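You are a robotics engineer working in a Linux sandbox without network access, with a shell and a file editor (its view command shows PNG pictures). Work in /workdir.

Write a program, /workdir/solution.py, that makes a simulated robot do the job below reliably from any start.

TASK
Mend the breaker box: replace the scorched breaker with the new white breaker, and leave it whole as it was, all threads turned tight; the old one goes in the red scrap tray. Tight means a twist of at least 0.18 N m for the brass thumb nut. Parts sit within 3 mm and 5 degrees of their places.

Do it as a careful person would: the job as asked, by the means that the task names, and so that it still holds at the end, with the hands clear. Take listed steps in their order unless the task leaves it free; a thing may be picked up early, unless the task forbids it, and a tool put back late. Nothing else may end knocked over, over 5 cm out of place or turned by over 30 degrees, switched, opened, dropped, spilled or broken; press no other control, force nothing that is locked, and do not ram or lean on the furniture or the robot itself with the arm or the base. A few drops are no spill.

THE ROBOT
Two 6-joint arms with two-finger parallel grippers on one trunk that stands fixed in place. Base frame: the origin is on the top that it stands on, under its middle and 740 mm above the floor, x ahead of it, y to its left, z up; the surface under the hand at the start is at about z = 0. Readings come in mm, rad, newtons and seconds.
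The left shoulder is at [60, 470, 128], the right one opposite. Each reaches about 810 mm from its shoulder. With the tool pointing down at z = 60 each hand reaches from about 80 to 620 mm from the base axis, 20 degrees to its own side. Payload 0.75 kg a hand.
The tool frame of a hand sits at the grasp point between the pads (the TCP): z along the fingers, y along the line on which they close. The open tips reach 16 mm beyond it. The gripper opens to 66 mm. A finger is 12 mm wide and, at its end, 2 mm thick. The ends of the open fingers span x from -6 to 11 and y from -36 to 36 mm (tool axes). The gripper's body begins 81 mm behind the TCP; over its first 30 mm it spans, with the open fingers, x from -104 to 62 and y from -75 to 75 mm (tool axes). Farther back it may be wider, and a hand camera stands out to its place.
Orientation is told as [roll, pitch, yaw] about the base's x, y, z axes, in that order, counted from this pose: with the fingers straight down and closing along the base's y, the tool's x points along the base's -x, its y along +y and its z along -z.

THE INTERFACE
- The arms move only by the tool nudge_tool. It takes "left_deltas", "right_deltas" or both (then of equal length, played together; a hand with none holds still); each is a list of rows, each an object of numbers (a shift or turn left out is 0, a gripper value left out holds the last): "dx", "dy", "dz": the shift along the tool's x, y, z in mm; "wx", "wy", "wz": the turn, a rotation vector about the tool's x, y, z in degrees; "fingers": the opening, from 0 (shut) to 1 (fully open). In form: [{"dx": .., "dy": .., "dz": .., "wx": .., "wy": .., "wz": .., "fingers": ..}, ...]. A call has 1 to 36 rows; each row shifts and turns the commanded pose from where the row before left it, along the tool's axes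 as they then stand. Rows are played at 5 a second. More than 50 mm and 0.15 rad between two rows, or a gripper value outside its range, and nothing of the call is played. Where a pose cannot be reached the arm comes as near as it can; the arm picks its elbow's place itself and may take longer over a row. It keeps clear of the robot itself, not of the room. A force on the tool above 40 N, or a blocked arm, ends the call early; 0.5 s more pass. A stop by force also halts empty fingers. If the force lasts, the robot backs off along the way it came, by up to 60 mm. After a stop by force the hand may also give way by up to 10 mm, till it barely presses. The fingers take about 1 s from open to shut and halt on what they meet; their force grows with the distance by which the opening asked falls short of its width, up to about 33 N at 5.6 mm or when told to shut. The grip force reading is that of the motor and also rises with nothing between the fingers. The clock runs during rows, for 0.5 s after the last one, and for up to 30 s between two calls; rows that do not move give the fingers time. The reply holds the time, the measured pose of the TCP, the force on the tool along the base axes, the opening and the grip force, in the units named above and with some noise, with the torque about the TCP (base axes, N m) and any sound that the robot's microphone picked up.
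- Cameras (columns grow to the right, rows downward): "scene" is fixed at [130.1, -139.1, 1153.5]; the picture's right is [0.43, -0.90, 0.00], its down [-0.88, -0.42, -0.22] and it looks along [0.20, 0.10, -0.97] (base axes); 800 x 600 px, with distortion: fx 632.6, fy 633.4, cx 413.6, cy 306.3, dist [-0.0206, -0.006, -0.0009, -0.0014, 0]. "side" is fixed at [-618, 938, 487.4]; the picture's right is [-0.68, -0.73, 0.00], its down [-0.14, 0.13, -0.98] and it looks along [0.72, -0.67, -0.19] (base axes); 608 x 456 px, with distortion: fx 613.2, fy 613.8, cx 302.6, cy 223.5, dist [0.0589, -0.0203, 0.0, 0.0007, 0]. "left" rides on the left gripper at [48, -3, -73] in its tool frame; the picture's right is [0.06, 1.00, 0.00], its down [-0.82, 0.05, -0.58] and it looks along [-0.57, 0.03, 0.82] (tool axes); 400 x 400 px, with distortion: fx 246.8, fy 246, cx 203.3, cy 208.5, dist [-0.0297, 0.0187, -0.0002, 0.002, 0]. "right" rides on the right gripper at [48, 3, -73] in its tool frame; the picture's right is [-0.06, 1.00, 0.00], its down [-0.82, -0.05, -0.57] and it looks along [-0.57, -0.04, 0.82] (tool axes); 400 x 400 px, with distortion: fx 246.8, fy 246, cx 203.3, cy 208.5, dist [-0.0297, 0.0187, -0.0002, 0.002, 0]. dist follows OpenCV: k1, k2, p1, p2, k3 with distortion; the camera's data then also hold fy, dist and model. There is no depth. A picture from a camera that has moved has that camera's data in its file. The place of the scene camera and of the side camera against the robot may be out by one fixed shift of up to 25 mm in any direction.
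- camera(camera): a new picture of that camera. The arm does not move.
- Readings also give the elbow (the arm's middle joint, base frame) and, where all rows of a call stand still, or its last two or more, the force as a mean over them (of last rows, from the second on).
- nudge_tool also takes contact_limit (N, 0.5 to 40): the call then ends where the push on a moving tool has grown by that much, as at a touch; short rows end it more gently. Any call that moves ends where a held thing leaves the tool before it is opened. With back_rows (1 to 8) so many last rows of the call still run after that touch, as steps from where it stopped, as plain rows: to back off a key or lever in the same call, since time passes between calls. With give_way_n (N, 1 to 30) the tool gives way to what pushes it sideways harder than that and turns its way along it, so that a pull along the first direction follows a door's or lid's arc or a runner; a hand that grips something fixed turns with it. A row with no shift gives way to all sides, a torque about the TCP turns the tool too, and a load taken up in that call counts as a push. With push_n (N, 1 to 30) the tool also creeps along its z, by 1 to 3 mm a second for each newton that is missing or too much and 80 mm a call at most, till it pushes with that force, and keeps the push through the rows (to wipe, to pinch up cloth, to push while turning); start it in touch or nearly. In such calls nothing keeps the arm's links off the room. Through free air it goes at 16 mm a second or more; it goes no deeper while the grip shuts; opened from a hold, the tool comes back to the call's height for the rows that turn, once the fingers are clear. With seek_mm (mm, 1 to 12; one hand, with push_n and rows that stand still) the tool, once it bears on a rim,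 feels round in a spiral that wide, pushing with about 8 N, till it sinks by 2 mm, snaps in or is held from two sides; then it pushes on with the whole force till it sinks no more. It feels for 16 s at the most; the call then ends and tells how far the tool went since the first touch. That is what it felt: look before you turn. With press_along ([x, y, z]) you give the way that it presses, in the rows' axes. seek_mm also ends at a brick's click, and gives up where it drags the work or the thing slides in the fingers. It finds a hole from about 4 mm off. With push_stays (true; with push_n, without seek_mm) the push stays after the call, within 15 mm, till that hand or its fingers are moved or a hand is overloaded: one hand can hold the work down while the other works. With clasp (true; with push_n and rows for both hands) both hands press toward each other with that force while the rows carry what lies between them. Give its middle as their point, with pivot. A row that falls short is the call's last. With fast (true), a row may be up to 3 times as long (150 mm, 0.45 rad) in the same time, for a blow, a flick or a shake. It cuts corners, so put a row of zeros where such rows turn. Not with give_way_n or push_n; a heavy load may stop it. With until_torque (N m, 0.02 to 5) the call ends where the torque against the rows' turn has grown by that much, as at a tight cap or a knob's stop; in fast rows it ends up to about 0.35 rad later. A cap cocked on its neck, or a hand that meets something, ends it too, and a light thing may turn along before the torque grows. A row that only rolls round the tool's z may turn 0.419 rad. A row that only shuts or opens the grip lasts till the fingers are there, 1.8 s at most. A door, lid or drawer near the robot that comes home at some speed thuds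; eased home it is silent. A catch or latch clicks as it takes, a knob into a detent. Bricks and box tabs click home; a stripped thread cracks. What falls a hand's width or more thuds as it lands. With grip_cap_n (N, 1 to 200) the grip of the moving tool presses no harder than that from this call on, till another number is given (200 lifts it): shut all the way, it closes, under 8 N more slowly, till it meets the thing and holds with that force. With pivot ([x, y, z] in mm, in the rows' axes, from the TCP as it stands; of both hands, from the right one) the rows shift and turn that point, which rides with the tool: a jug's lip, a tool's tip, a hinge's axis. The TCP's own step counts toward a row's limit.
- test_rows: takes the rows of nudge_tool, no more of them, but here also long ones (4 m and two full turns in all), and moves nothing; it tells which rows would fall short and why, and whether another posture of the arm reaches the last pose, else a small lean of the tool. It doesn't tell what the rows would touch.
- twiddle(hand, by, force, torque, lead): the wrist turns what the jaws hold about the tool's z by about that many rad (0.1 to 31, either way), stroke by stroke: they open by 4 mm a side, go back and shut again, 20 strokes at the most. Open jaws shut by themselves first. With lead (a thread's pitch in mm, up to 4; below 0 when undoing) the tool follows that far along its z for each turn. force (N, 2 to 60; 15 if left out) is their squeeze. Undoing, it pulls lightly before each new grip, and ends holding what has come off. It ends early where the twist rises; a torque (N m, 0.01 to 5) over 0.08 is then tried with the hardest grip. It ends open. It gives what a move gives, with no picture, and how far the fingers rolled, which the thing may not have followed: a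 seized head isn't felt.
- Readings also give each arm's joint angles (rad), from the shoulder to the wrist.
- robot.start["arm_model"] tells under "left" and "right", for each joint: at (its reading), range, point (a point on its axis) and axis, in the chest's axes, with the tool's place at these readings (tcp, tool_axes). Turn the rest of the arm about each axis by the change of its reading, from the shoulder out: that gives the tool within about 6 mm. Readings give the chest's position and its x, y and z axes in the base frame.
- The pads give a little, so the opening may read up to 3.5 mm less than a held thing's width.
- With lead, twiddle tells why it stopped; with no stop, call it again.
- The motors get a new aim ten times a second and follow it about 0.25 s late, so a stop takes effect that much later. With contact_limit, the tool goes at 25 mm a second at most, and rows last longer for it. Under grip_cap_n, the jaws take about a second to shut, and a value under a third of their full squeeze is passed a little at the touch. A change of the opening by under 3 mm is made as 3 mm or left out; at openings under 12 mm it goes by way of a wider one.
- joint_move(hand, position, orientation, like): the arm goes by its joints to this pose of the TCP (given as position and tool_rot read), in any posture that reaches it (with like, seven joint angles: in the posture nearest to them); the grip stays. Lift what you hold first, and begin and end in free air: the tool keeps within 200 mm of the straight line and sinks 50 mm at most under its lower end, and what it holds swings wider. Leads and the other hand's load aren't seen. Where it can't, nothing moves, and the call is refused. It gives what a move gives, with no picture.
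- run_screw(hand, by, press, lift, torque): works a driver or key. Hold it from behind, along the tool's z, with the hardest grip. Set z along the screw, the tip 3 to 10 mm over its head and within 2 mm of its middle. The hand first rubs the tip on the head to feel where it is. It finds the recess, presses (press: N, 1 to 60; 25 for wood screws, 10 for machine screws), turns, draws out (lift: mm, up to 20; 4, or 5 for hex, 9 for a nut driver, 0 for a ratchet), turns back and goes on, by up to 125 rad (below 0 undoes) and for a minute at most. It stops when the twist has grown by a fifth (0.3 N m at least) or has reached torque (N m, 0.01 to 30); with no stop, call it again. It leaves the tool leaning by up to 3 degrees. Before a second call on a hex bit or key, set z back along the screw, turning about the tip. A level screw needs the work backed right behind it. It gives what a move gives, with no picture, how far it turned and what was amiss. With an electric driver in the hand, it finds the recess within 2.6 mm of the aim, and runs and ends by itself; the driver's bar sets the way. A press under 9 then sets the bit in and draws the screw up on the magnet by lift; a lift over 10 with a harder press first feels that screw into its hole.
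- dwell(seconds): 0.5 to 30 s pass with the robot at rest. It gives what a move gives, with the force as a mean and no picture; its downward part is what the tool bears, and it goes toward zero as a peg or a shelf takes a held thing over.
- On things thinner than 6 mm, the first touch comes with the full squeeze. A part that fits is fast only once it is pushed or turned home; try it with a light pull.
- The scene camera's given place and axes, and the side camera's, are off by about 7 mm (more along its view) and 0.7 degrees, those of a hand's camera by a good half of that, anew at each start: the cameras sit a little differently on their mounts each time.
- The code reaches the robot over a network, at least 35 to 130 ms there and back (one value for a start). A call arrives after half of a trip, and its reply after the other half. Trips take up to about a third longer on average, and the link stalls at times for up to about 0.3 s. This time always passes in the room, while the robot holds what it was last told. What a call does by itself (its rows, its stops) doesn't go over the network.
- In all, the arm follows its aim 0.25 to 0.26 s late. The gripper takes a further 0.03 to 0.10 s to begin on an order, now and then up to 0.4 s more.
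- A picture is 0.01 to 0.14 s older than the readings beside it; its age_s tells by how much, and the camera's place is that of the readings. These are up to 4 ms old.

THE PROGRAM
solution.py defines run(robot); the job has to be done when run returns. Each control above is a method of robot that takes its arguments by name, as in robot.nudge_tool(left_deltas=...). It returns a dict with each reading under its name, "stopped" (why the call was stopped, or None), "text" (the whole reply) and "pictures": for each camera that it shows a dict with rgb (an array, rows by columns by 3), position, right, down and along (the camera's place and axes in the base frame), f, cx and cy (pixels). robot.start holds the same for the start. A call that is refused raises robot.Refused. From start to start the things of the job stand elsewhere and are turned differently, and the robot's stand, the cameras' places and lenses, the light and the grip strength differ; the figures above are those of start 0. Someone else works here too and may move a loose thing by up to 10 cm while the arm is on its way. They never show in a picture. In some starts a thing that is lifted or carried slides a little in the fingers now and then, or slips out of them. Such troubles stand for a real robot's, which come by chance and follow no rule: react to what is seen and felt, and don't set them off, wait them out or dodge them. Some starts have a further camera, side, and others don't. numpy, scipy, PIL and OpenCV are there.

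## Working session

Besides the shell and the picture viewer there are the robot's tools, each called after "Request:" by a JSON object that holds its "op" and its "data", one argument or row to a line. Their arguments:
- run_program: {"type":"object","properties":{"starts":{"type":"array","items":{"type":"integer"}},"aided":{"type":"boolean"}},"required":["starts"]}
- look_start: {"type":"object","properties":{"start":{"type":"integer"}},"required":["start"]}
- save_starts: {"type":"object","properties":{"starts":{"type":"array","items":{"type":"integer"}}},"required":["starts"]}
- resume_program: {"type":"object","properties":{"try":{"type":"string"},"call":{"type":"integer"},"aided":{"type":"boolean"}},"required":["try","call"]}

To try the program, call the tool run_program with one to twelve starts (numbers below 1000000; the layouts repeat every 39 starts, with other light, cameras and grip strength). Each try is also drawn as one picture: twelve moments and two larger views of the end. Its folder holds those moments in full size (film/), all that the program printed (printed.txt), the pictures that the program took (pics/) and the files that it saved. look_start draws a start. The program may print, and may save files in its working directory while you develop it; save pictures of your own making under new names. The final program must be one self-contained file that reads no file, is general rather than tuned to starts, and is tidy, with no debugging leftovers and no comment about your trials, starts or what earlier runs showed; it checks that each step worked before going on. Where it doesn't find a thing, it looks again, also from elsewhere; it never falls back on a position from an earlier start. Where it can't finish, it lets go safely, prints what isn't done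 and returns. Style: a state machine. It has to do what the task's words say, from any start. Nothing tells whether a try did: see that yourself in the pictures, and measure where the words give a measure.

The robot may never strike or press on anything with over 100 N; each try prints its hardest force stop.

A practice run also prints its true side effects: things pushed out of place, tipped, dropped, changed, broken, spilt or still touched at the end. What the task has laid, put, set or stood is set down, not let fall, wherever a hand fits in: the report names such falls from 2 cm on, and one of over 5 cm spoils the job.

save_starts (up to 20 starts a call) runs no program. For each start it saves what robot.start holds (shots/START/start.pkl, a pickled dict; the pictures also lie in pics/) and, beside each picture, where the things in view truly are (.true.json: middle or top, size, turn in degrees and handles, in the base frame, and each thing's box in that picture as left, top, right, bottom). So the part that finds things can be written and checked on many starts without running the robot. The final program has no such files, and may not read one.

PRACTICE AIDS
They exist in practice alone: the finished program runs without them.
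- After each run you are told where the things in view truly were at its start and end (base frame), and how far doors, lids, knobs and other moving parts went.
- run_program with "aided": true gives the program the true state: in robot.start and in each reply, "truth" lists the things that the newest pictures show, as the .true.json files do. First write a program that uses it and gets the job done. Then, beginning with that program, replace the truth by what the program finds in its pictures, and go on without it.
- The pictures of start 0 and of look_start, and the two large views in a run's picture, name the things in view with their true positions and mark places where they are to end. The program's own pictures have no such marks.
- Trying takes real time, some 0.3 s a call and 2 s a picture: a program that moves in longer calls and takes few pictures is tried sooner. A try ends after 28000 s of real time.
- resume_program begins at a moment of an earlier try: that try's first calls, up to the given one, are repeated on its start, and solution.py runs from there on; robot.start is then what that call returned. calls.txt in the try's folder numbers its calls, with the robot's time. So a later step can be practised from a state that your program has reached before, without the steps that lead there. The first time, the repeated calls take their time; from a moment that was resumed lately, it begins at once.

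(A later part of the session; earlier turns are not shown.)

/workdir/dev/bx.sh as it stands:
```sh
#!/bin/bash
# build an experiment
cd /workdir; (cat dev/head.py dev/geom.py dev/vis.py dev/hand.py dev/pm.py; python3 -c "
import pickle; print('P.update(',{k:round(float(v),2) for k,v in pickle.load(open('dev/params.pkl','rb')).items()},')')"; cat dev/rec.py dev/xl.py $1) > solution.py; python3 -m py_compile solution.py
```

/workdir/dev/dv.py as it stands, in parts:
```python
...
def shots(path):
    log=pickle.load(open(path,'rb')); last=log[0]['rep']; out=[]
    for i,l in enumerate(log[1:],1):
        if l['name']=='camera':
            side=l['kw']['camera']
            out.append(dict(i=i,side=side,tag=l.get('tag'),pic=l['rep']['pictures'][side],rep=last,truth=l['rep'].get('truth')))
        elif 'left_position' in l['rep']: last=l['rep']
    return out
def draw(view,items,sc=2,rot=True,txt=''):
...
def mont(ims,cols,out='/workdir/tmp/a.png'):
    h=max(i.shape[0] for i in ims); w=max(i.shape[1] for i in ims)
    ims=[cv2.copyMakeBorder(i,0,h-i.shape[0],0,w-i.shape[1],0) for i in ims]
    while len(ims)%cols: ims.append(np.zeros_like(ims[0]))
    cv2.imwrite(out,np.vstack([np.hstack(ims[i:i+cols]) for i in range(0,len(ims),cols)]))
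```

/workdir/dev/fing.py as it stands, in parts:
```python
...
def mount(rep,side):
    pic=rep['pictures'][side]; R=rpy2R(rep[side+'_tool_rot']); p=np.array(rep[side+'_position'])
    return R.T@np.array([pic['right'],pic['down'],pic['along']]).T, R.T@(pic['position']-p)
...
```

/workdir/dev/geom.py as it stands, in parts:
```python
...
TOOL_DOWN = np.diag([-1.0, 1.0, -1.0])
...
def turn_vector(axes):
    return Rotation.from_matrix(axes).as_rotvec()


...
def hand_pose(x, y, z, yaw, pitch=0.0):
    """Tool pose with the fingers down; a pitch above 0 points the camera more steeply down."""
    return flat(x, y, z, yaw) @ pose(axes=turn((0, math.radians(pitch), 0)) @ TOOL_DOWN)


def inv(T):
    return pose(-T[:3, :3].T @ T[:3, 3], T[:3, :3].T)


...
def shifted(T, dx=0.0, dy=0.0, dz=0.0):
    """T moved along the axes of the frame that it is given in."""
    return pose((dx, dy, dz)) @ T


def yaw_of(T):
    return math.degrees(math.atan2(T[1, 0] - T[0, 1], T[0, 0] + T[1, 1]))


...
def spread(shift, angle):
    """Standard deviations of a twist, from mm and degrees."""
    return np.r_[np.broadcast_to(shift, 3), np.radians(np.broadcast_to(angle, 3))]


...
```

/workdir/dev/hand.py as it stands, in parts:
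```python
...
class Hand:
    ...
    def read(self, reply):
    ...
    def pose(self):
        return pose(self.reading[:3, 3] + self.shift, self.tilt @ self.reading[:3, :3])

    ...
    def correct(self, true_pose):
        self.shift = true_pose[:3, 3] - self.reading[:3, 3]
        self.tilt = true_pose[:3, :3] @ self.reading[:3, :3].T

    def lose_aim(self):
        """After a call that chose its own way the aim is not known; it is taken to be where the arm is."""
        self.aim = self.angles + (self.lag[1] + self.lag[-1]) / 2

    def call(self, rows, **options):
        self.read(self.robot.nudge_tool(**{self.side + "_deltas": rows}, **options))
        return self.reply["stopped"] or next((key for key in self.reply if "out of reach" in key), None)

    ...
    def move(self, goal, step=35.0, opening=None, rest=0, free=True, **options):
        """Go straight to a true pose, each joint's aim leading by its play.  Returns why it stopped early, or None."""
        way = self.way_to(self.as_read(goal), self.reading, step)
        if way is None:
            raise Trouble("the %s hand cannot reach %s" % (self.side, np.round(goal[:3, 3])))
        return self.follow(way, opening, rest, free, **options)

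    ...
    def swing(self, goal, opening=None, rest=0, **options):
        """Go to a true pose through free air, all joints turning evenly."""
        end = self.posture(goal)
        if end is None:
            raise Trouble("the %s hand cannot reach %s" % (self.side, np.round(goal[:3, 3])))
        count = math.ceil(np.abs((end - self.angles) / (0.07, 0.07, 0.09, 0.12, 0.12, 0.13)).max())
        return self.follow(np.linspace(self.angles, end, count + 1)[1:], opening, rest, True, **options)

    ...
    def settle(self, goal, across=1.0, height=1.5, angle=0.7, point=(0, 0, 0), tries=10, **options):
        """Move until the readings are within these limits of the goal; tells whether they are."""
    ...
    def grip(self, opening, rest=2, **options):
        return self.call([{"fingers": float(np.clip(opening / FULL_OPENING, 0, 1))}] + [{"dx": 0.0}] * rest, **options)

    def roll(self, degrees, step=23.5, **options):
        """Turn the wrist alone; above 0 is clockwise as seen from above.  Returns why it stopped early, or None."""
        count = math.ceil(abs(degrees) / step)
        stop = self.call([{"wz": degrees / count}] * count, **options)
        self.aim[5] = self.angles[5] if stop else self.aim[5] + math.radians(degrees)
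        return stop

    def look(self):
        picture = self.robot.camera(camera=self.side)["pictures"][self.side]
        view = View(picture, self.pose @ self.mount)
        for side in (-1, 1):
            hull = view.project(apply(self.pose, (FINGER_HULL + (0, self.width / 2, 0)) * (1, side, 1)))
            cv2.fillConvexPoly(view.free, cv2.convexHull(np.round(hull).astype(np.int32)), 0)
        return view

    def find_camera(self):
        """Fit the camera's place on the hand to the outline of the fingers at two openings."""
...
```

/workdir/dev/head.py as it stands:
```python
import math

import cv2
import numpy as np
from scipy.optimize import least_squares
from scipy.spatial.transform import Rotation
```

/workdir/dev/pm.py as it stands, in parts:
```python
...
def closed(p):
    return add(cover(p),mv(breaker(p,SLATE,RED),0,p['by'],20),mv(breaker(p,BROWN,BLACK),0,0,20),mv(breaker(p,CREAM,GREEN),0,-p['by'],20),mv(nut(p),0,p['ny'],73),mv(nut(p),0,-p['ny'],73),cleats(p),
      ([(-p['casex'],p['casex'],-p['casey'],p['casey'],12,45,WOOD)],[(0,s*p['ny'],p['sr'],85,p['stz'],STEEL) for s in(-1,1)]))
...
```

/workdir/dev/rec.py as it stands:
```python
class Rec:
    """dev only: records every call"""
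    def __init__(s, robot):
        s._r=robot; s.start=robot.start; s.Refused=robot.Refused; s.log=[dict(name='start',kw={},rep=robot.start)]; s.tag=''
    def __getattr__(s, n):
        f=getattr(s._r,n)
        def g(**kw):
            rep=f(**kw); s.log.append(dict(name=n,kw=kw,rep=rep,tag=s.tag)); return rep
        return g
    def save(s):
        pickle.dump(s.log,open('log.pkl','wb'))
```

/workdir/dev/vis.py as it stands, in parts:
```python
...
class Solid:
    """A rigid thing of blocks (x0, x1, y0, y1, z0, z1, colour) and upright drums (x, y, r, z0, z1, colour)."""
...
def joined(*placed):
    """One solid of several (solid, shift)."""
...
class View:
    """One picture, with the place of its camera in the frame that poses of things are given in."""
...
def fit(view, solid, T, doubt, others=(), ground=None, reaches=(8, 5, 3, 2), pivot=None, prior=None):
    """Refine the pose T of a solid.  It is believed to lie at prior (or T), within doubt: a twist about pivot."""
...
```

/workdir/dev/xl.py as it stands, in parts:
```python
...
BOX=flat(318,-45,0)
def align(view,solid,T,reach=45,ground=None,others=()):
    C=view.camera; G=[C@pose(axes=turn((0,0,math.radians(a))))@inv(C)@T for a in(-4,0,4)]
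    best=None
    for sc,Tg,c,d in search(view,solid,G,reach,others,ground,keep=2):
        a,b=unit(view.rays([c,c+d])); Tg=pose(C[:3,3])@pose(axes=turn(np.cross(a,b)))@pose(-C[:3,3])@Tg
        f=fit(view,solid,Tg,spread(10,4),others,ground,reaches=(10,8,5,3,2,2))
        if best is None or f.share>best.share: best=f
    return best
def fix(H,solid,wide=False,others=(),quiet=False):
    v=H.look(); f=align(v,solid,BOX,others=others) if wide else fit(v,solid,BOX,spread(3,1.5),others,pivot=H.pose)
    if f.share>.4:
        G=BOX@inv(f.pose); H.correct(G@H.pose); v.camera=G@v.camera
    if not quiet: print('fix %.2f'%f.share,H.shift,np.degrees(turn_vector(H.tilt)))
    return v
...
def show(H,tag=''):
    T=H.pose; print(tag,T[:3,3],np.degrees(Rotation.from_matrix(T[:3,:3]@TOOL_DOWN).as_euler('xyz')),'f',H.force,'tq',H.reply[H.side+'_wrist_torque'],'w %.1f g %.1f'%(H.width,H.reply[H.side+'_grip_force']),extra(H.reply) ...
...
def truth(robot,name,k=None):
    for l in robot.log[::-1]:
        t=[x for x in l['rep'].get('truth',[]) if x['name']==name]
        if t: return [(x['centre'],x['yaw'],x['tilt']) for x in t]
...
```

Request:
{"op": "run_program", "data": {
  "starts": [2],
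  "aided": true
}}

```text
start 2: the program ran to its end; ended at 134 s after 119 calls; force stops 0; side effects: cover nut is still touched; picture: runs/007_start2/film.png
truly, at the start (base frame, mm): grey breaker cover middle [318.0, -45.0, 67.0], turned -90.0 degrees; grey main switch middle [318.0, -9.0, 57.0], turned -90.0 degrees; new white breaker middle [360.0, -208.0, 49.0], turned -170.0 degrees; cream lighting breaker middle [318.0, -81.0, 57.0], turned -90.0 degrees; orange busbar middle [349.0, -45.0, 70.0], turned -90.0 degrees; brass thumb nut middle [318.0, 36.0, 81.0], turned -90.0 degrees; brass thumb nut middle [318.0, -126.0, 81.0], turned -90.0 degrees; scorched breaker middle [318.0, -45.0, 57.0], turned -90.0 degrees; red scrap tray inside top [428.0, -365.0, 16.0], turned -90.0 degrees; wooden breaker case middle [318.0, -45.0, 51.0], turned -90.0 degrees; teal kit board middle [358.0, -45.0, 19.0], turned -90.0 degrees; red scrap tray middle [428.0, -365.0, 30.0], turned -90.0 degrees; fuse board leaflet middle [636.0, 120.0, 133.0], turned -90.0 degrees; breaker box leaflet middle [636.0, -320.0, 133.0], turned -90.0 degrees
truly, at the end (base frame, mm): grey breaker cover middle [318.0, -46.0, 67.0], turned -90.0 degrees; grey main switch middle [318.0, -10.0, 57.0], turned -90.0 degrees; new white breaker middle [360.0, -208.0, 49.0], turned -169.0 degrees; cream lighting breaker middle [317.0, -82.0, 57.0], turned -90.0 degrees; orange busbar middle [349.0, -46.0, 70.0], turned -90.0 degrees; brass thumb nut middle [318.0, 35.0, 81.0], turned -90.0 degrees; brass thumb nut middle [317.0, -127.0, 87.0], turned -79.0 degrees; scorched breaker middle [318.0, -46.0, 57.0], turned -90.0 degrees; red scrap tray inside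 top [428.0, -365.0, 16.0], turned -90.0 degrees; wooden breaker case middle [318.0, -46.0, 51.0], turned -90.0 degrees; teal kit board middle [358.0, -45.0, 19.0], turned -90.0 degrees; red scrap tray middle [428.0, -365.0, 30.0], turned -90.0 degrees; green t-shirt middle [277.0, 507.0, 29.0], its own corners (two of the hem, then the upper outer ends) [[191.0, 506.0, 6.0], [275.0, 474.0, 18.0], [254.0, 606.0, 5.0], [261.0, 433.0, 5.0]], the middle of its top edge [343.0, 594.0, 7.0], 19% lying open; blue wash tub middle [404.0, 510.0, 25.0], turned -90.0 degrees; breaker box leaflet middle [636.0, -320.0, 133.0], turned -90.0 degrees; fuse board leaflet middle [636.0, 120.0, 133.0], turned -90.0 degrees
59   95.92] j6 -9.5 aim -10.2 f [ 6.8  9.5 -0.1] tq -0.01 w 24.5 g 13.9 None
end [ 313.88 -127.99   96.32] j6 -159.7 aim -160.2 f [ 1.6  2.4 -0.8] tq -0.07 w 24.5 g 13.8 None
[([318.0, 35.0, 81.0], -90.0, 0), ([317.0, -127.0, 83.0], -114.0, 0)]
back [ 317.25 -126.38   96.08] j6 140.0 aim 140.5 f [ 7.5  8.9 -0.3] tq 0.02 w 34.4 g 0.1 None
shut [ 317.75 -126.78   95.98] j6 140.5 aim 140.5 f [3.8 5.8 0.3] tq -0.02 w 25.3 g 15.9 None
half [ 318.05 -125.78   96.28] j6 -8.8 aim -9.5 f [6.5 8.8 0.1] tq -0.07 w 25.3 g 15.4 None
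end [ 318.55 -125.68   96.58] j6 -159.0 aim -159.5 f [ 7.7 10.5  0.5] tq -0.04 w 24.5 g 12.4 None
[([318.0, 35.0, 81.0], -90.0, 0), ([317.0, -127.0, 84.0], 176.0, 0)]
back [ 318.56 -126.08   96.55] j6 140.4 aim 140.7 f [-3.3 -3.3 -0.5] tq 0.06 w 34.4 g 0.0 None
shut [ 317.96 -125.68   96.65] j6 140.8 aim 140.7 f [-4.6 -5.5  0.3] tq -0.06 w 25.3 g 14.9 None
half [ 317.96 -126.18   96.85] j6 -9.0 aim -9.3 f [-4.  -5.1  2.6] tq -0.05 w 25.3 g 15.4 None
end [ 318.16 -125.68   97.05] j6 -158.8 aim -159.3 f [-5.1 -5.5  2.8] tq -0.01 w 25.3 g 14.6 None
[([318.0, 35.0, 81.0], -90.0, 0), ([317.0, -127.0, 85.0], 113.0, 0)]
back [ 318.92 -124.11   98.44] j6 140.7 aim 141.2 f [-2.  -3.8  0.3] tq 0.01 w 34.0 g 0.0 None
shut [ 318.12 -123.51   98.54] j6 141.0 aim 141.2 f [-5.3 -5.5 -0.5] tq -0.03 w 24.9 g 15.8 None
half [ 317.82 -126.01   98.64] j6 -8.2 aim -8.8 f [-5.2 -7.5  3.2] tq -0.05 w 24.5 g 14.3 None
end [ 318.72 -125.11   98.84] j6 -158.3 aim -158.8 f [-3.1 -3.6  2.4] tq 0.01 w 24.5 g 13.5 None
[([318.0, 35.0, 81.0], -90.0, 0), ([318.0, -127.0, 85.0], 61.0, 0)]
back [ 316.45 -126.25   97.99] j6 140.4 aim 140.9 f [ 5.3  5.7 -2.2] tq -0.04 w 34.4 g 0.0 None
shut [ 317.95 -127.45   97.99] j6 140.5 aim 140.9 f [4.3 4.1 1.2] tq 0.05 w 24.5 g 15.7 None
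half [ 318.35 -124.85   98.49] j6 -8.7 aim -9.1 f [ 4.6  6.2 -0.1] tq -0.03 w 24.5 g 14.6 None
end [ 316.35 -126.75   98.89] j6 -158.6 aim -159.1 f [ 2.5  3.1 -0.2] tq -0.04 w 24.5 g 14.9 None
[([318.0, 35.0, 81.0], -90.0, 0), ([317.0, -127.0, 86.0], -6.0, 0)]
back [ 316.7  -127.09   95.43] j6 140.1 aim 140.3 f [3.5 3.  2.3] tq -0.06 w 34.4 g 0.0 None
shut [ 318.   -128.49   95.13] j6 140.2 aim 140.3 f [ 0.7 -1.7  0. ] tq 0.05 w 25.3 g 12.9 None
half [ 319.4  -123.19   95.83] j6 -9.3 aim -9.7 f [ 4.2  6.  -0.2] tq -0.03 w 24.5 g 15.1 None
end [ 315.4  -126.79   96.13] j6 -159.0 aim -159.7 f [-2.1 -1.4  6.2] tq -0.06 w 24.5 g 15.2 None
[([318.0, 35.0, 81.0], -90.0, 0), ([317.0, -127.0, 87.0], -79.0, 0)]
```

```bash
cd /workdir; head -32 runs/007_start2/printed.txt | cut -c1-220; cat > tmp/t.py <<'E'
exec(open('/workdir/dev/dv.py').read())
sh=shots('runs/007_start2/log.pkl')
mont([draw(View(s['pic']),[],sc=1,txt=str(s['i'])) for s in sh[5:]][:16],4)
E
python3 tmp/t.py
```

```text
True [ 47.02   1.68 -65.94] 0.2308234764668979
fix 0.81 [ 2.76 -0.69 -0.12] [-2.08 -1.84 -2.13]
fix 0.75 [ 2.05 -1.16 -2.04] [-1.61 -1.29 -1.93]
fix 0.80 [ 1.77 -1.36 -1.8 ] [-1.51 -1.33 -1.73]
fix 0.81 [ 1.66 -1.56 -1.71] [-1.46 -1.3  -1.66]
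at nut [ 317.86 -126.36   94.89] [ 0.04  0.1  89.85] f [ 6.6  8.3 -2. ] tq [0.25, -0.06, 0.03] w 34.0 g 0.0 {'stopped': None, 'time_s': 23.5}
shut [ 317.76 -126.66   95.09] j6 -40.0 aim -39.8 f [5.5 9.  0.2] tq 0.0 w 23.8 g 31.7 None
r [ 317.76 -126.76   95.09] j6 -40.9 aim -41.8 f [ 2.4  4.8 -0.2] tq -0.11 w 23.8 g 32.2 None
r [ 317.76 -126.76   95.19] j6 -42.9 aim -43.8 f [ 1.9  4.7 -1.7] tq -0.07 w 23.8 g 31.6 None
r [ 317.76 -126.76   95.19] j6 -45.2 aim -45.8 f [ 2.   2.9 -0.6] tq -0.07 w 23.8 g 32.2 None
r [ 317.76 -126.76   95.19] j6 -47.3 aim -47.8 f [ 1.7  3.6 -1.8] tq -0.1 w 23.8 g 32.1 None
r [ 317.66 -126.76   95.19] j6 -49.1 aim -49.8 f [ 2.1  4.4 -2.3] tq -0.09 w 23.8 g 31.9 None
r [ 317.66 -126.76   95.19] j6 -51.3 aim -51.8 f [ 7.  10.2 -0.3] tq -0.04 w 23.8 g 32.1 None
r [ 317.66 -126.86   95.19] j6 -53.1 aim -53.8 f [ 2.   3.8 -1.3] tq -0.07 w 23.8 g 31.5 None
r [ 317.66 -126.86   95.19] j6 -55.0 aim -55.8 f [3.2 4.1 0.2] tq -0.09 w 23.8 g 31.7 None
r [ 318.06 -125.86   95.39] j6 -159.2 aim -159.8 f [ 9.4 12.3  0.7] tq 0.0 w 23.8 g 31.1 None
[([318.0, 36.0, 81.0], -90.0, 0), ([318.0, -126.0, 81.0], 29.0, 0)]
back [ 318.57 -123.01   95.87] j6 140.2 aim 140.6 f [-3.2 -3.5  0. ] tq 0.01 w 34.0 g 0.1 None
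shut [ 317.47 -122.41   95.87] j6 140.8 aim 140.6 f [-1.9 -2.1  2.6] tq -0.01 w 24.5 g 15.5 None
half [ 317.87 -127.81   95.37] j6 -8.7 aim -9.4 f [-6.4 -9.5  2.1] tq -0.09 w 24.1 g 14.1 None
end [ 322.17 -124.01   95.77] j6 -158.8 aim -159.4 f [-0.6 -2.3 -0.5] tq 0.01 w 24.1 g 14.3 None
[([318.0, 36.0, 81.0], -90.0, 0), ([319.0, -126.0, 82.0], -46.0, 0)]
back [ 317.18 -126.89   95.72] j6 139.4 aim 139.8 f [ 4.5  7.  -1.2] tq 0.03 w 34.4 g 0.0 None
shut [ 318.18 -127.39   95.52] j6 139.7 aim 139.8 f [4.5 4.8 0.2] tq 0.0 w 24.9 g 15.6 None
half [ 317.78 -124.59   95.92] j6 -9.5 aim -10.2 f [ 6.8  9.5 -0.1] tq -0.01 w 24.5 g 13.9 None
end [ 313.88 -127.99   96.32] j6 -159.7 aim -160.2 f [ 1.6  2.4 -0.8] tq -0.07 w 24.5 g 13.8 None
[([318.0, 35.0, 81.0], -90.0, 0), ([317.0, -127.0, 83.0], -114.0, 0)]
back [ 317.25 -126.38   96.08] j6 140.0 aim 140.5 f [ 7.5  8.9 -0.3] tq 0.02 w 34.4 g 0.1 None
shut [ 317.75 -126.78   95.98] j6 140.5 aim 140.5 f [3.8 5.8 0.3] tq -0.02 w 25.3 g 15.9 None
half [ 318.05 -125.78   96.28] j6 -8.8 aim -9.5 f [6.5 8.8 0.1] tq -0.07 w 25.3 g 15.4 None
end [ 318.55 -125.68   96.58] j6 -159.0 aim -159.5 f [ 7.7 10.5  0.5] tq -0.04 w 24.5 g 12.4 None
[([318.0, 35.0, 81.0], -90.0, 0), ([317.0, -127.0, 84.0], 176.0, 0)]
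```

View /workdir/tmp/a.png

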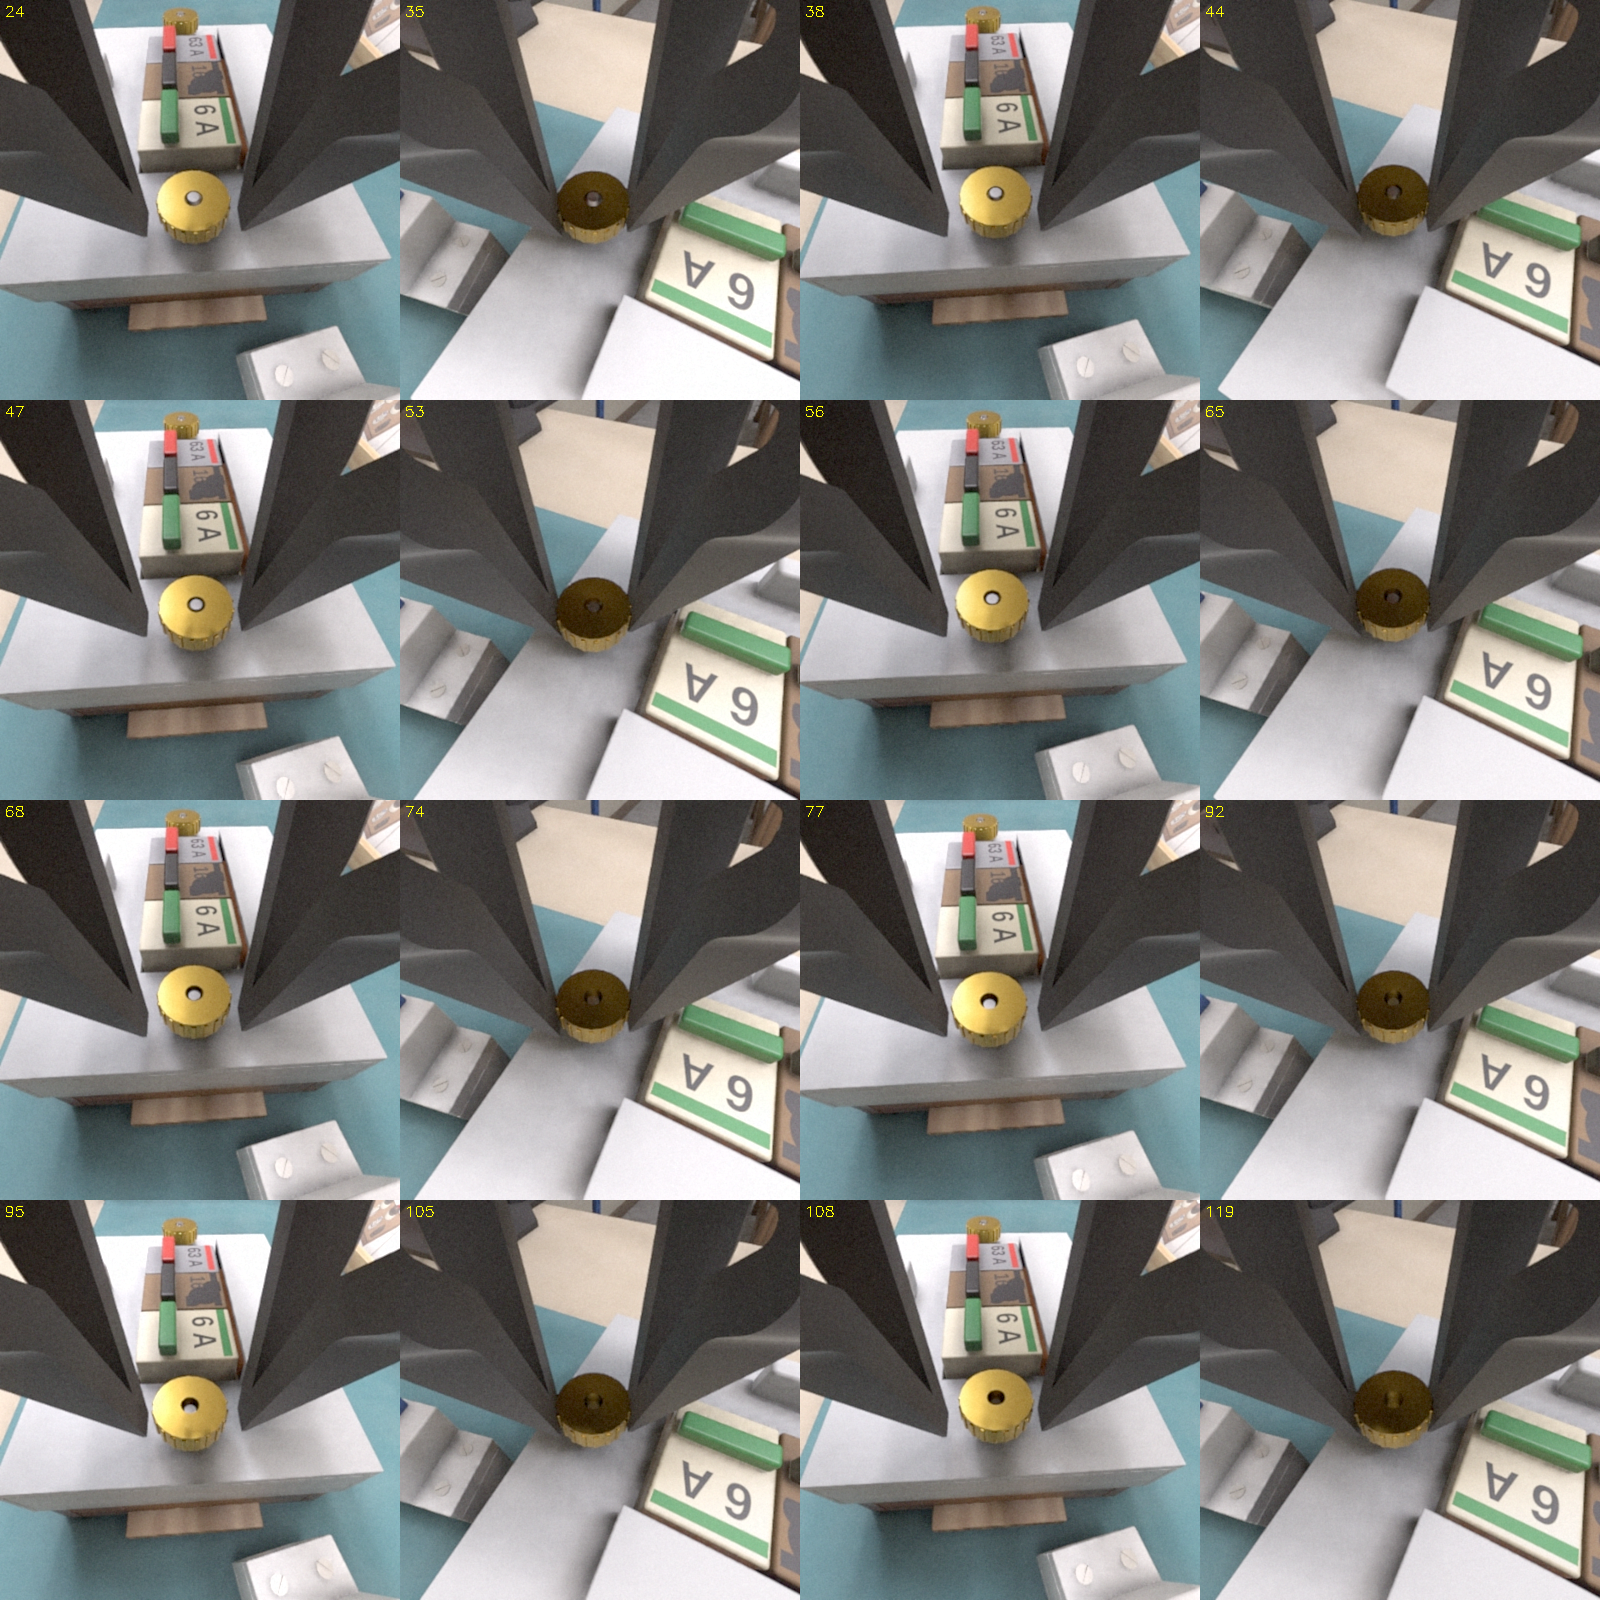

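```bash
cd /workdir; cat > dev/e5.py <<'E'
def main(robot):
    A,L=Hand(robot,'right'),Hand(robot,'left'); S=Solid(*closed(P))
    L.swing(hand_pose(260,330,260,-30))
    A.swing(hand_pose(330,-230,200,70,15),rest=1); print(A.find_camera(),A.mount[:3,3],A.width_offset)
    fix(A,S,True)
    A.move(hand_pose(318,-126,135,90),opening=34,rest=1); fix(A,S)
    A.settle(hand_pose(318,-126,112,90),.4,1,.4); fix(A,S)
    G=hand_pose(318,-126,95,90)
    A.move(G,step=5); A.settle(G,.5,1,.5); fix(A,S)
    robot.tag='nut'
    def tq(): return A.reply['right_wrist_torque'][2]
    def st(): return '%s tq %.2f fz %.1f'%(np.round(A.pose[:3,3]-(318,-126,0),1),tq(),A.force[2])
    z=0
    for k in range(23):
        A.roll(160-math.degrees(A.angles[5])); s0=st(); n=len(robot.log)
        G=hand_pose(318,-126,95+z,yaw_of(A.pose@pose(axes=TOOL_DOWN))); ok=A.settle(G,.7,1,.7); n=len(robot.log)-n
        A.grip(0,grip_cap_n=15); A.roll(-320); s1=st(); A.grip(34); A.roll(120); fix(A,S,quiet=True); t=min(truth(robot,'brass thumb nut'),key=lambda t:t[0][1]); z=t[0][2]-81
        print(k,s0,ok,n,s1,t)
E
dev/bx.sh dev/e5.py
```

```text
(no output)
```

Request:
{"op": "run_program", "data": {
  "starts": [2],
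  "aided": true
}}

```text
start 2: the program ran to its end; ended at 345 s after 254 calls; force stops 0; side effects: none; picture: runs/008_start2/film.png
truly, at the start (base frame, mm): grey breaker cover middle [318.0, -45.0, 67.0], turned -90.0 degrees; grey main switch middle [318.0, -9.0, 57.0], turned -90.0 degrees; new white breaker middle [360.0, -208.0, 49.0], turned -170.0 degrees; cream lighting breaker middle [318.0, -81.0, 57.0], turned -90.0 degrees; orange busbar middle [349.0, -45.0, 70.0], turned -90.0 degrees; brass thumb nut middle [318.0, 36.0, 81.0], turned -90.0 degrees; brass thumb nut middle [318.0, -126.0, 81.0], turned -90.0 degrees; scorched breaker middle [318.0, -45.0, 57.0], turned -90.0 degrees; red scrap tray inside top [428.0, -365.0, 16.0], turned -90.0 degrees; wooden breaker case middle [318.0, -45.0, 51.0], turned -90.0 degrees; teal kit board middle [358.0, -45.0, 19.0], turned -90.0 degrees; red scrap tray middle [428.0, -365.0, 30.0], turned -90.0 degrees; fuse board leaflet middle [636.0, 120.0, 133.0], turned -90.0 degrees; breaker box leaflet middle [636.0, -320.0, 133.0], turned -90.0 degrees
truly, at the end (base frame, mm): grey breaker cover middle [317.0, -46.0, 67.0], turned -90.0 degrees; grey main switch middle [318.0, -10.0, 57.0], turned -90.0 degrees; new white breaker middle [360.0, -208.0, 49.0], turned -170.0 degrees; cream lighting breaker middle [317.0, -82.0, 57.0], turned -90.0 degrees; orange busbar middle [349.0, -46.0, 70.0], turned -90.0 degrees; brass thumb nut middle [318.0, 35.0, 81.0], turned -90.0 degrees; brass thumb nut middle [317.0, -127.0, 87.0], turned 96.0 degrees; scorched breaker middle [317.0, -46.0, 57.0], turned -90.0 degrees; red scrap tray inside top [428.0, -365.0, 16.0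], turned -90.0 degrees; wooden breaker case middle [317.0, -46.0, 51.0], turned -90.0 degrees; teal kit board middle [358.0, -45.0, 19.0], turned -90.0 degrees; red scrap tray middle [428.0, -365.0, 30.0], turned -90.0 degrees; green t-shirt middle [277.0, 507.0, 29.0], its own corners (two of the hem, then the upper outer ends) [[191.0, 506.0, 6.0], [275.0, 474.0, 18.0], [254.0, 606.0, 5.0], [261.0, 433.0, 5.0]], the middle of its top edge [343.0, 594.0, 7.0], 19% lying open; blue wash tub middle [404.0, 510.0, 25.0], turned -90.0 degrees; breaker box leaflet middle [636.0, -320.0, 133.0], turned -90.0 degrees; fuse board leaflet middle [636.0, 120.0, 133.0], turned -90.0 degrees
-131.0, 0)
1 [ 0.  -1.3 91.7] tq 0.00 fz 0.7 True 1 [ 0.6  0.4 98.6] tq -0.04 fz -1.1 ([318.0, -126.0, 83.0], -172.0, 0)
2 [ 0.1  2.1 99.9] tq 0.02 fz -2.4 True 3 [-0.3 -0.  97.1] tq -0.08 fz 0.6 ([318.0, -126.0, 84.0], 147.0, 0)
3 [-0.1  1.3 95.4] tq -0.03 fz -0.6 True 2 [-0.3  0.1 99.2] tq -0.02 fz -0.5 ([318.0, -126.0, 85.0], 104.0, 0)
4 [-0.7 -0.4 99.7] tq 0.01 fz -1.6 True 2 [ -0.   0. 102.] tq -0.01 fz -0.3 ([318.0, -126.0, 85.0], 64.0, 0)
5 [  1.9   0.3 103.8] tq 0.03 fz -3.2 True 3 [-0.4  0.2 98.5] tq -0.04 fz 6.9 ([318.0, -126.0, 86.0], 26.0, 0)
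6 [-0.3  0.8 97.8] tq -0.03 fz 1.0 True 6 [-0.4 -0.2 99.8] tq 0.01 fz 5.2 ([318.0, -126.0, 87.0], -13.0, 0)
7 [ 0.1 -1.  97.6] tq -0.04 fz 1.9 True 8 [ -1.1  -0.1 100.5] tq -0.01 fz 0.1 ([318.0, -126.0, 87.0], -54.0, 0)
8 [ -2.   -1.  101.4] tq 0.01 fz -0.9 True 3 [  0.2   0.5 101.1] tq -0.03 fz 1.5 ([318.0, -126.0, 87.0], -96.0, 0)
9 [ -0.3   1.8 101.2] tq 0.00 fz -0.6 True 2 [ -2.6  -1.3 102.4] tq -0.05 fz 0.1 ([317.0, -127.0, 87.0], -136.0, 0)
10 [  0.1  -1.8 102.7] tq 0.01 fz -1.2 True 1 [ -0.6   0.5 100.3] tq -0.02 fz 4.7 ([317.0, -126.0, 87.0], -176.0, 0)
11 [-1.3  0.4 99.2] tq -0.01 fz -0.1 True 5 [  0.1   0.7 104.2] tq 0.01 fz -0.5 ([317.0, -126.0, 87.0], 141.0, 0)
12 [ -0.4   2.  105.6] tq 0.01 fz -1.7 True 6 [ -1.7  -0.1 101.3] tq 0.03 fz -0.2 ([317.0, -127.0, 87.0], 103.0, 0)
13 [ -1.6  -0.5 101.8] tq -0.03 fz -1.6 True 4 [ -0.5  -0.1 101.8] tq -0.01 fz -0.2 ([317.0, -127.0, 87.0], 63.0, 0)
14 [ -2.7  -0.  101.9] tq -0.04 fz -3.0 True 4 [  0.7   0.7 103.8] tq -0.01 fz -0.2 ([317.0, -127.0, 87.0], 28.0, 0)
15 [  0.3   3.2 105.4] tq -0.05 fz -1.0 True 1 [-0.9 -0.1 99.6] tq -0.02 fz 2.7 ([317.0, -127.0, 87.0], -7.0, 0)
16 [-0.4 -1.7 98.5] tq -0.03 fz 2.0 True 5 [  0.5   0.8 100. ] tq 0.02 fz 0.4 ([317.0, -126.0, 87.0], -47.0, 0)
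17 [  1.1   3.  100.6] tq 0.03 fz 1.5 True 8 [ -0.6   0.2 100.1] tq 0.01 fz 3.3 ([317.0, -127.0, 87.0], -80.0, 0)
18 [-0.6 -1.2 98.3] tq -0.03 fz 1.6 True 6 [  0.7   0.8 102.4] tq 0.06 fz 0.4 ([317.0, -126.0, 87.0], -118.0, 0)
19 [  0.8   2.3 103.5] tq -0.01 fz -1.4 True 1 [-0.5 -0.1 99.9] tq 0.00 fz 1.3 ([317.0, -127.0, 87.0], -153.0, 0)
20 [-0.8 -2.2 98.2] tq -0.01 fz 0.3 True 1 [  0.9   0.4 103.6] tq 0.01 fz -0.6 ([317.0, -127.0, 87.0], 170.0, 0)
21 [  1.    2.  104.5] tq 0.01 fz -0.4 False 10 [-0.5 -0.2 99.3] tq -0.02 fz 1.6 ([317.0, -127.0, 87.0], 135.0, 0)
22 [-1.7 -0.6 98.6] tq -0.01 fz 2.4 True 5 [  0.5   0.  100.7] tq -0.04 fz -0.5 ([317.0, -127.0, 87.0], 96.0, 0)
```

```bash
cd /workdir; cat runs/008_start2/printed.txt | cut -c1-200 | head -18
```

```text
True [ 47.03   1.67 -65.96] 0.2452165033450873
fix 0.81 [ 2.72 -0.65 -0.1 ] [-2.09 -1.88 -2.04]
fix 0.74 [ 2.04 -1.14 -2.06] [-1.51 -1.37 -1.94]
fix 0.81 [ 1.58 -1.34 -1.72] [-1.39 -1.28 -1.78]
fix 0.80 [ 1.58 -1.39 -1.93] [-1.4  -1.32 -1.61]
0 [-0.7 -1.6 91. ] tq -0.01 fz 3.5 True 2 [-0.1 -0.1 93.6] tq -0.01 fz 4.6 ([318.0, -126.0, 82.0], -131.0, 0)
1 [ 0.  -1.3 91.7] tq 0.00 fz 0.7 True 1 [ 0.6  0.4 98.6] tq -0.04 fz -1.1 ([318.0, -126.0, 83.0], -172.0, 0)
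2 [ 0.1  2.1 99.9] tq 0.02 fz -2.4 True 3 [-0.3 -0.  97.1] tq -0.08 fz 0.6 ([318.0, -126.0, 84.0], 147.0, 0)
3 [-0.1  1.3 95.4] tq -0.03 fz -0.6 True 2 [-0.3  0.1 99.2] tq -0.02 fz -0.5 ([318.0, -126.0, 85.0], 104.0, 0)
4 [-0.7 -0.4 99.7] tq 0.01 fz -1.6 True 2 [ -0.   0. 102.] tq -0.01 fz -0.3 ([318.0, -126.0, 85.0], 64.0, 0)
5 [  1.9   0.3 103.8] tq 0.03 fz -3.2 True 3 [-0.4  0.2 98.5] tq -0.04 fz 6.9 ([318.0, -126.0, 86.0], 26.0, 0)
6 [-0.3  0.8 97.8] tq -0.03 fz 1.0 True 6 [-0.4 -0.2 99.8] tq 0.01 fz 5.2 ([318.0, -126.0, 87.0], -13.0, 0)
7 [ 0.1 -1.  97.6] tq -0.04 fz 1.9 True 8 [ -1.1  -0.1 100.5] tq -0.01 fz 0.1 ([318.0, -126.0, 87.0], -54.0, 0)
8 [ -2.   -1.  101.4] tq 0.01 fz -0.9 True 3 [  0.2   0.5 101.1] tq -0.03 fz 1.5 ([318.0, -126.0, 87.0], -96.0, 0)
9 [ -0.3   1.8 101.2] tq 0.00 fz -0.6 True 2 [ -2.6  -1.3 102.4] tq -0.05 fz 0.1 ([317.0, -127.0, 87.0], -136.0, 0)
10 [  0.1  -1.8 102.7] tq 0.01 fz -1.2 True 1 [ -0.6   0.5 100.3] tq -0.02 fz 4.7 ([317.0, -126.0, 87.0], -176.0, 0)
11 [-1.3  0.4 99.2] tq -0.01 fz -0.1 True 5 [  0.1   0.7 104.2] tq 0.01 fz -0.5 ([317.0, -126.0, 87.0], 141.0, 0)
12 [ -0.4   2.  105.6] tq 0.01 fz -1.7 True 6 [ -1.7  -0.1 101.3] tq 0.03 fz -0.2 ([317.0, -127.0, 87.0], 103.0, 0)
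```

```bash
cd /workdir; cat > dev/parts.py <<'E'
# --------------------------------------------------------------------------
# The parts, in mm.  Box frame: origin on the table under the middle of the
# case, x toward the busbar, y along the row of breakers.
# --------------------------------------------------------------------------
GREY, WHITE, CREAM, SLATE = (190, 190, 190), (215, 215, 215), (215, 210, 175), (130, 130, 135)
RED, GREEN, BLUE, BLACK = (200, 55, 55), (55, 125, 60), (45, 80, 160), (50, 50, 50)
BROWN, WOOD, PALE, ORANGE = (95, 70, 45), (95, 55, 30), (170, 135, 95), (190, 85, 35)
BRASS, STEEL, TEAL = (190, 155, 45), (165, 165, 165), (65, 115, 115)
BOARD = 12.0                                  # height of the teal board that the box stands on


def breaker(body, mark):
    blocks = [(-40, 40, -17.5, 17.5, 0, 43.8, body), (-22.3, 22.3, -17.5, 17.5, 43.8, 66.2, body),
              (-11.8, -4.1, -15, 15, 66.2, 72.6, mark)]
    stripe = [] if mark == BLACK else [(16.1, 19.9, -16.2, 16.2, 66.2, 66.3, mark)]
    return Solid(blocks + stripe, [(31.2, y, 2.6, 43.8, 43.9, BLACK) for y in (-9, 9)])


SOLIDS = {
    "cover": Solid([(-72, -24, -102, 102, 27, 30, GREY), (24, 72, -102, 102, 27, 30, GREY),
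                    (-24, 24, 55.5, 102, 27, 30, GREY), (-24, 24, -102, -55.5, 27, 30, GREY),
                    (-72, -70.5, -102, 102, 0, 27, GREY), (70.5, 72, -102, 102, 0, 27, GREY),
                    (-70.5, 70.5, 100.5, 102, 0, 27, GREY), (-70.5, 70.5, -102, -100.5, 0, 27, GREY),
                    (24.4, 50.4, -59.2, 59.2, 30, 45.2, GREY), (-54.3, -45.4, -24.2, 24.2, 30, 48, GREY)]),
    "nut": Solid(drums=[(0, 0, 12.5, 3.4, 15.9, BRASS), (0, 0, 7.4, 0, 3.4, BRASS)]),
    "old breaker": breaker(BROWN, BLACK),
    "new breaker": breaker(WHITE, BLUE),
    "case": joined((Solid([(-70, 70, -100, 100, 12, 45, WOOD),
                           (70, 82.5, -39.6, 39.6, 12, 18.3, PALE), (-82.5, -70, -39.6, 39.6, 12, 18.3, PALE),
                           (-35.5, 35.5, 100, 113, 12, 18.3, PALE), (-35.5, 35.5, -113, -100, 12, 18.3, PALE)]), (0, 0, 0)),
                   (breaker(SLATE, RED), (0, 36, 20)), (breaker(CREAM, GREEN), (0, -36, 20))),
}
SOLIDS["left nut"] = SOLIDS["right nut"] = SOLIDS["nut"]
HOMES = {"cover": (0, 0, 43), "left nut": (0, 81, 73), "right nut": (0, -81, 73),
         "old breaker": (0, 0, 20), "new breaker": (0, 0, 20)}
E
cat > dev/job0.py <<'E'
class Job:
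    def __init__(self, robot):
        self.robot=robot
        self.hands={s:Hand(robot,s) for s in('left','right')}
        self.box=BOX; self.fitted={'cover','left nut','right nut','old breaker'}; self.places={}
    def solid(self):
        return joined((SOLIDS['case'],(0,0,0)),*[(SOLIDS[n],HOMES[n]) for n in sorted(self.fitted) if n in SOLIDS])
    def fix(self,H,wide=False,others=(),quiet=False):
        v=H.look(); S=self.solid(); f=align(v,S,self.box,others=others) if wide else fit(v,S,self.box,spread(3,1.5),others,pivot=H.pose)
        if f.share>.4:
            G=self.box@inv(f.pose); H.correct(G@H.pose); v.camera=G@v.camera
        if not quiet or f.share<.5: print('fix %.2f'%f.share,H.shift,np.degrees(turn_vector(H.tilt)))
        return v
    def rest(self,H):
        s=1 if H.side=='left' else -1
        H.swing(hand_pose(300,s*440,290,0))
    def setup(self):
        for H in self.hands.values(): self.rest(H)
        for H in self.hands.values(): print(H.find_camera(),H.mount[:3,3],H.width_offset)
        self.robot.camera(camera='scene')
        return 'left_off'
    def nut_off(self,side):
        H=self.hands[side]; s=1 if side=='left' else -1; name=side+' nut'; B=self.box
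        H.swing(B@hand_pose(0,s*150,200,-s*90,10),opening=34,rest=1); self.fix(H,True)
        H.move(B@hand_pose(0,s*81,130,-s*90),rest=1); self.fix(H)
        H.settle(B@hand_pose(0,s*81,112,-s*90),.6,1.5,.6); self.fix(H)
        H.move(B@hand_pose(0,s*81,96,-s*90),step=5)
        self.fitted.discard(name)
        for k in range(7):
            H.roll(162-math.degrees(H.angles[5]))
            H.settle(B@hand_pose(0,s*81,95+k*.9,yaw_of(inv(B)@H.pose@pose(axes=TOOL_DOWN))),.9,1.5,1)
            H.grip(0,rest=1,grip_cap_n=20); H.roll(-324); H.grip(34,rest=1)
        H.roll(-s*-35+60-math.degrees(H.angles[5])); self.fix(H)
        H.settle(B@hand_pose(0,s*81,100,yaw_of(inv(B)@H.pose@pose(axes=TOOL_DOWN))),.6,1,.7)
        H.grip(0,rest=1); H.roll(-60); show(H,'held'); T=H.pose
        for dz in(3,6,10,15,25):
            H.move(shifted(T,dz=dz),step=3,free=False); print(dz,H.pose[:3,3],H.force,H.width)
        self.fix(H); print(truth(self.robot,'brass thumb nut'))
        x,y,z=(300,170,12) if s>0 else (150,-90,0)
        yaw=-s*90
        H.move(hand_pose(x,y,135,yaw)); H.move(hand_pose(x,y,z+32,yaw)); show(H,'above')
        H.call([{'dx':0.}]*10,push_n=3); show(H,'push'); H.look(); H.grip(40); H.lose_aim(); H.look(); print(truth(self.robot,'brass thumb nut'))
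        H.move(shifted(H.pose,dz=30)); H.look(); H.move(shifted(H.pose,dz=100)); H.look()
    def left_off(self):
        self.nut_off('left'); self.rest(self.hands['left']); return 'right_off'
    def right_off(self):
        self.nut_off('right'); return 'cover_off'
    def cover_off(self):
        H=self.hands['right']; B=self.box
        H.swing(B@hand_pose(-50,0,150,90),opening=26,rest=1); self.fix(H,True)
        H.settle(B@hand_pose(-50,0,115,90),.6,1.5,.6); self.fix(H)
        G=B@hand_pose(-50,-2,92,90); H.move(G,step=5); H.settle(G,.6,1,.6); self.fix(H); show(H,'at fin')
        H.grip(0,grip_cap_n=200); show(H,'shut'); T=H.pose; H.look()
        self.fitted.discard('cover')
        for dz in(3,6,10,15,25,40,62):
            H.move(shifted(T,dz=dz),step=3,free=False); print(dz,H.pose[:3,3],H.force,H.width); H.look(); print(truth(self.robot,'grey breaker cover'),truth(self.robot,'wooden breaker case'))
        H.move(hand_pose(60,-240,155,90),step=20); H.look()
        H.move(hand_pose(60,-240,62,90),step=20); H.look()
        H.call([{'dx':0.}]*10,push_n=3); show(H,'push'); H.look(); H.grip(30); H.lose_aim(); H.look(); print(truth(self.robot,'grey breaker cover'))
        H.move(shifted(H.pose,dz=30)); H.look(); H.move(shifted(H.pose,dz=100)); H.look()
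        return 'survey'
    def survey(self):
        H=self.hands['right']; B=self.box; self.robot.tag='open'
        for g in((0,-120,200,90,10),(0,-60,150,90,0),(30,-30,125,90,0),(0,0,125,90,0),(-90,0,170,0,0),(-40,0,130,0,0),(90,-40,170,170,0),(60,-20,130,170,0),(-60,-90,130,45,-10),(70,-90,130,135,-10),(0,20,150,-80,0),(-70,40,140,-45,0),(0,-150,120,90,-20)):
            try: H.swing(B@hand_pose(*g),opening=66,rest=1); H.look()
            except Trouble as e: print(e)
        self.rest(H); self.robot.camera(camera='scene')
        return None
E
cat > dev/harness.py <<'E'
import base64,copy
def snapshot(job):
    d={k:v for k,v in job.__dict__.items() if k not in('robot','hands') and not k.startswith('_')}
    hs={s:{k:v for k,v in H.__dict__.items() if k not in('robot','arm','reply')} for s,H in job.hands.items()}
    return pickle.dumps((d,hs))
def main(robot):
    base=0; state=FIRST
    if RESUME:
        state,base,blob,model=pickle.loads(base64.b64decode(RESUME)); state=THEN or state
        robot.start={**model,**robot.start}
    job=Job(robot); model={k:v for k,v in robot.start.items() if k not in('pictures','truth','text')}
    if RESUME:
        d,hs=pickle.loads(blob); job.__dict__.update(d)
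        for s,H in job.hands.items():
            H.__dict__.update(hs[s]); H.reply=robot.start
    marks=[]
    try:
        while state:
            n=base+len(robot.log)-1; marks.append((state,n,snapshot(job),model)); print('==',state,n)
            state=getattr(job,state)()
    finally:
        marks.append(('end',base+len(robot.log)-1,snapshot(job),model)); pickle.dump(marks,open('marks.pkl','wb'))
E
cat > dev/bx.sh <<'E'
#!/bin/bash
# build an experiment:  bx.sh file [run state [then]]
cd /workdir; (cat dev/head.py dev/geom.py dev/vis.py dev/hand.py dev/parts.py dev/rec.py dev/xl.py dev/harness.py; python3 - $2 $3 $4 <<'P'
import sys,pickle,base64
a=sys.argv[1:]
print("FIRST='setup'")
if a:
    m=[m for m in pickle.load(open('runs/%s/marks.pkl'%a[0],'rb')) if m[0]==a[1]][-1]
    print('RESUME=%r'%base64.b64encode(pickle.dumps(m))); print('THEN=%r'%(a[2] if len(a)>2 else None)); print('resume',a[0],'call',m[1],file=sys.stderr)
else: print('RESUME=None')
P
cat $1) > solution.py; python3 -m py_compile solution.py
E
dev/bx.sh dev/job0.py
```

```text
(no output)
```

Request:
{"op": "run_program", "data": {
  "starts": [2],
  "aided": true
}}

```text
start 2: the program crashed; ended at 14 s after 11 calls; force stops 0; side effects: none; picture: runs/009_start2/film.png
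truly, at the start (base frame, mm): grey breaker cover middle [318.0, -45.0, 67.0], turned -90.0 degrees; grey main switch middle [318.0, -9.0, 57.0], turned -90.0 degrees; new white breaker middle [360.0, -208.0, 49.0], turned -170.0 degrees; cream lighting breaker middle [318.0, -81.0, 57.0], turned -90.0 degrees; orange busbar middle [349.0, -45.0, 70.0], turned -90.0 degrees; brass thumb nut middle [318.0, 36.0, 81.0], turned -90.0 degrees; brass thumb nut middle [318.0, -126.0, 81.0], turned -90.0 degrees; scorched breaker middle [318.0, -45.0, 57.0], turned -90.0 degrees; red scrap tray inside top [428.0, -365.0, 16.0], turned -90.0 degrees; wooden breaker case middle [318.0, -45.0, 51.0], turned -90.0 degrees; teal kit board middle [358.0, -45.0, 19.0], turned -90.0 degrees; red scrap tray middle [428.0, -365.0, 30.0], turned -90.0 degrees; fuse board leaflet middle [636.0, 120.0, 133.0], turned -90.0 degrees; breaker box leaflet middle [636.0, -320.0, 133.0], turned -90.0 degrees
truly, at the end (base frame, mm): grey breaker cover middle [318.0, -45.0, 67.0], turned -90.0 degrees; grey main switch middle [318.0, -9.0, 57.0], turned -90.0 degrees; new white breaker middle [360.0, -208.0, 49.0], turned -170.0 degrees; cream lighting breaker middle [318.0, -81.0, 57.0], turned -90.0 degrees; orange busbar middle [349.0, -45.0, 70.0], turned -90.0 degrees; brass thumb nut middle [318.0, 36.0, 81.0], turned -90.0 degrees; brass thumb nut middle [318.0, -126.0, 81.0], turned -90.0 degrees; scorched breaker middle [318.0, -45.0, 57.0], turned -90.0 degrees; red scrap tray inside top [428.0, -365.0, 16.0], turned -90.0 degrees; green t-shirt middle [277.0, 507.0, 29.0], its own corners (two of the hem, then the upper outer ends) [[191.0, 506.0, 6.0], [275.0, 474.0,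 18.0], [254.0, 606.0, 5.0], [261.0, 433.0, 5.0]], the middle of its top edge [343.0, 594.0, 7.0], 19% lying open; blue wash tub middle [404.0, 510.0, 25.0], turned -90.0 degrees; red scrap tray middle [428.0, -365.0, 30.0], turned -90.0 degrees; grey t-shirt middle [497.0, 507.0, 29.0], its own corners (two of the hem, then the upper outer ends) [[411.0, 506.0, 6.0], [495.0, 474.0, 18.0], [474.0, 606.0, 5.0], [481.0, 433.0, 5.0]], the middle of its top edge [563.0, 594.0, 7.0], 19% lying open; breaker box leaflet middle [636.0, -320.0, 133.0], turned -90.0 degrees
== setup 0
True [ 46.53  -4.75 -71.17] 0.12438967683354137
True [ 46.63   1.55 -65.29] -0.0787900304092906
== left_off 11
Traceback (most recent call last):
  File "solution.py", line 663, in run
    try: main(robot)
         ~~~~^^^^^^^
  File "solution.py", line 698, in main
    state=getattr(job,state)()
  File "solution.py", line 747, in left_off
    self.nut_off('left'); self.rest(self.hands['left']); return 'right_off'
    ~~~~~~~~~~~~^^^^^^^^
  File "solution.py", line 726, in nut_off
    H.swing(B@hand_pose(0,s*150,200,-s*90,10),opening=34,rest=1); self.fix(H,True)
    ~~~~~~~^^^^^^^^^^^^^^^^^^^^^^^^^^^^^^^^^^^^^^^^^^^^^^^^^^^^^
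  File "solution.py", line 462, in swing
    raise Trouble("the %s hand cannot reach %s" % (self.side, np.round(goal[:3, 3])))
<run_path>.Trouble: the left hand cannot reach [318. 105. 200.]
```

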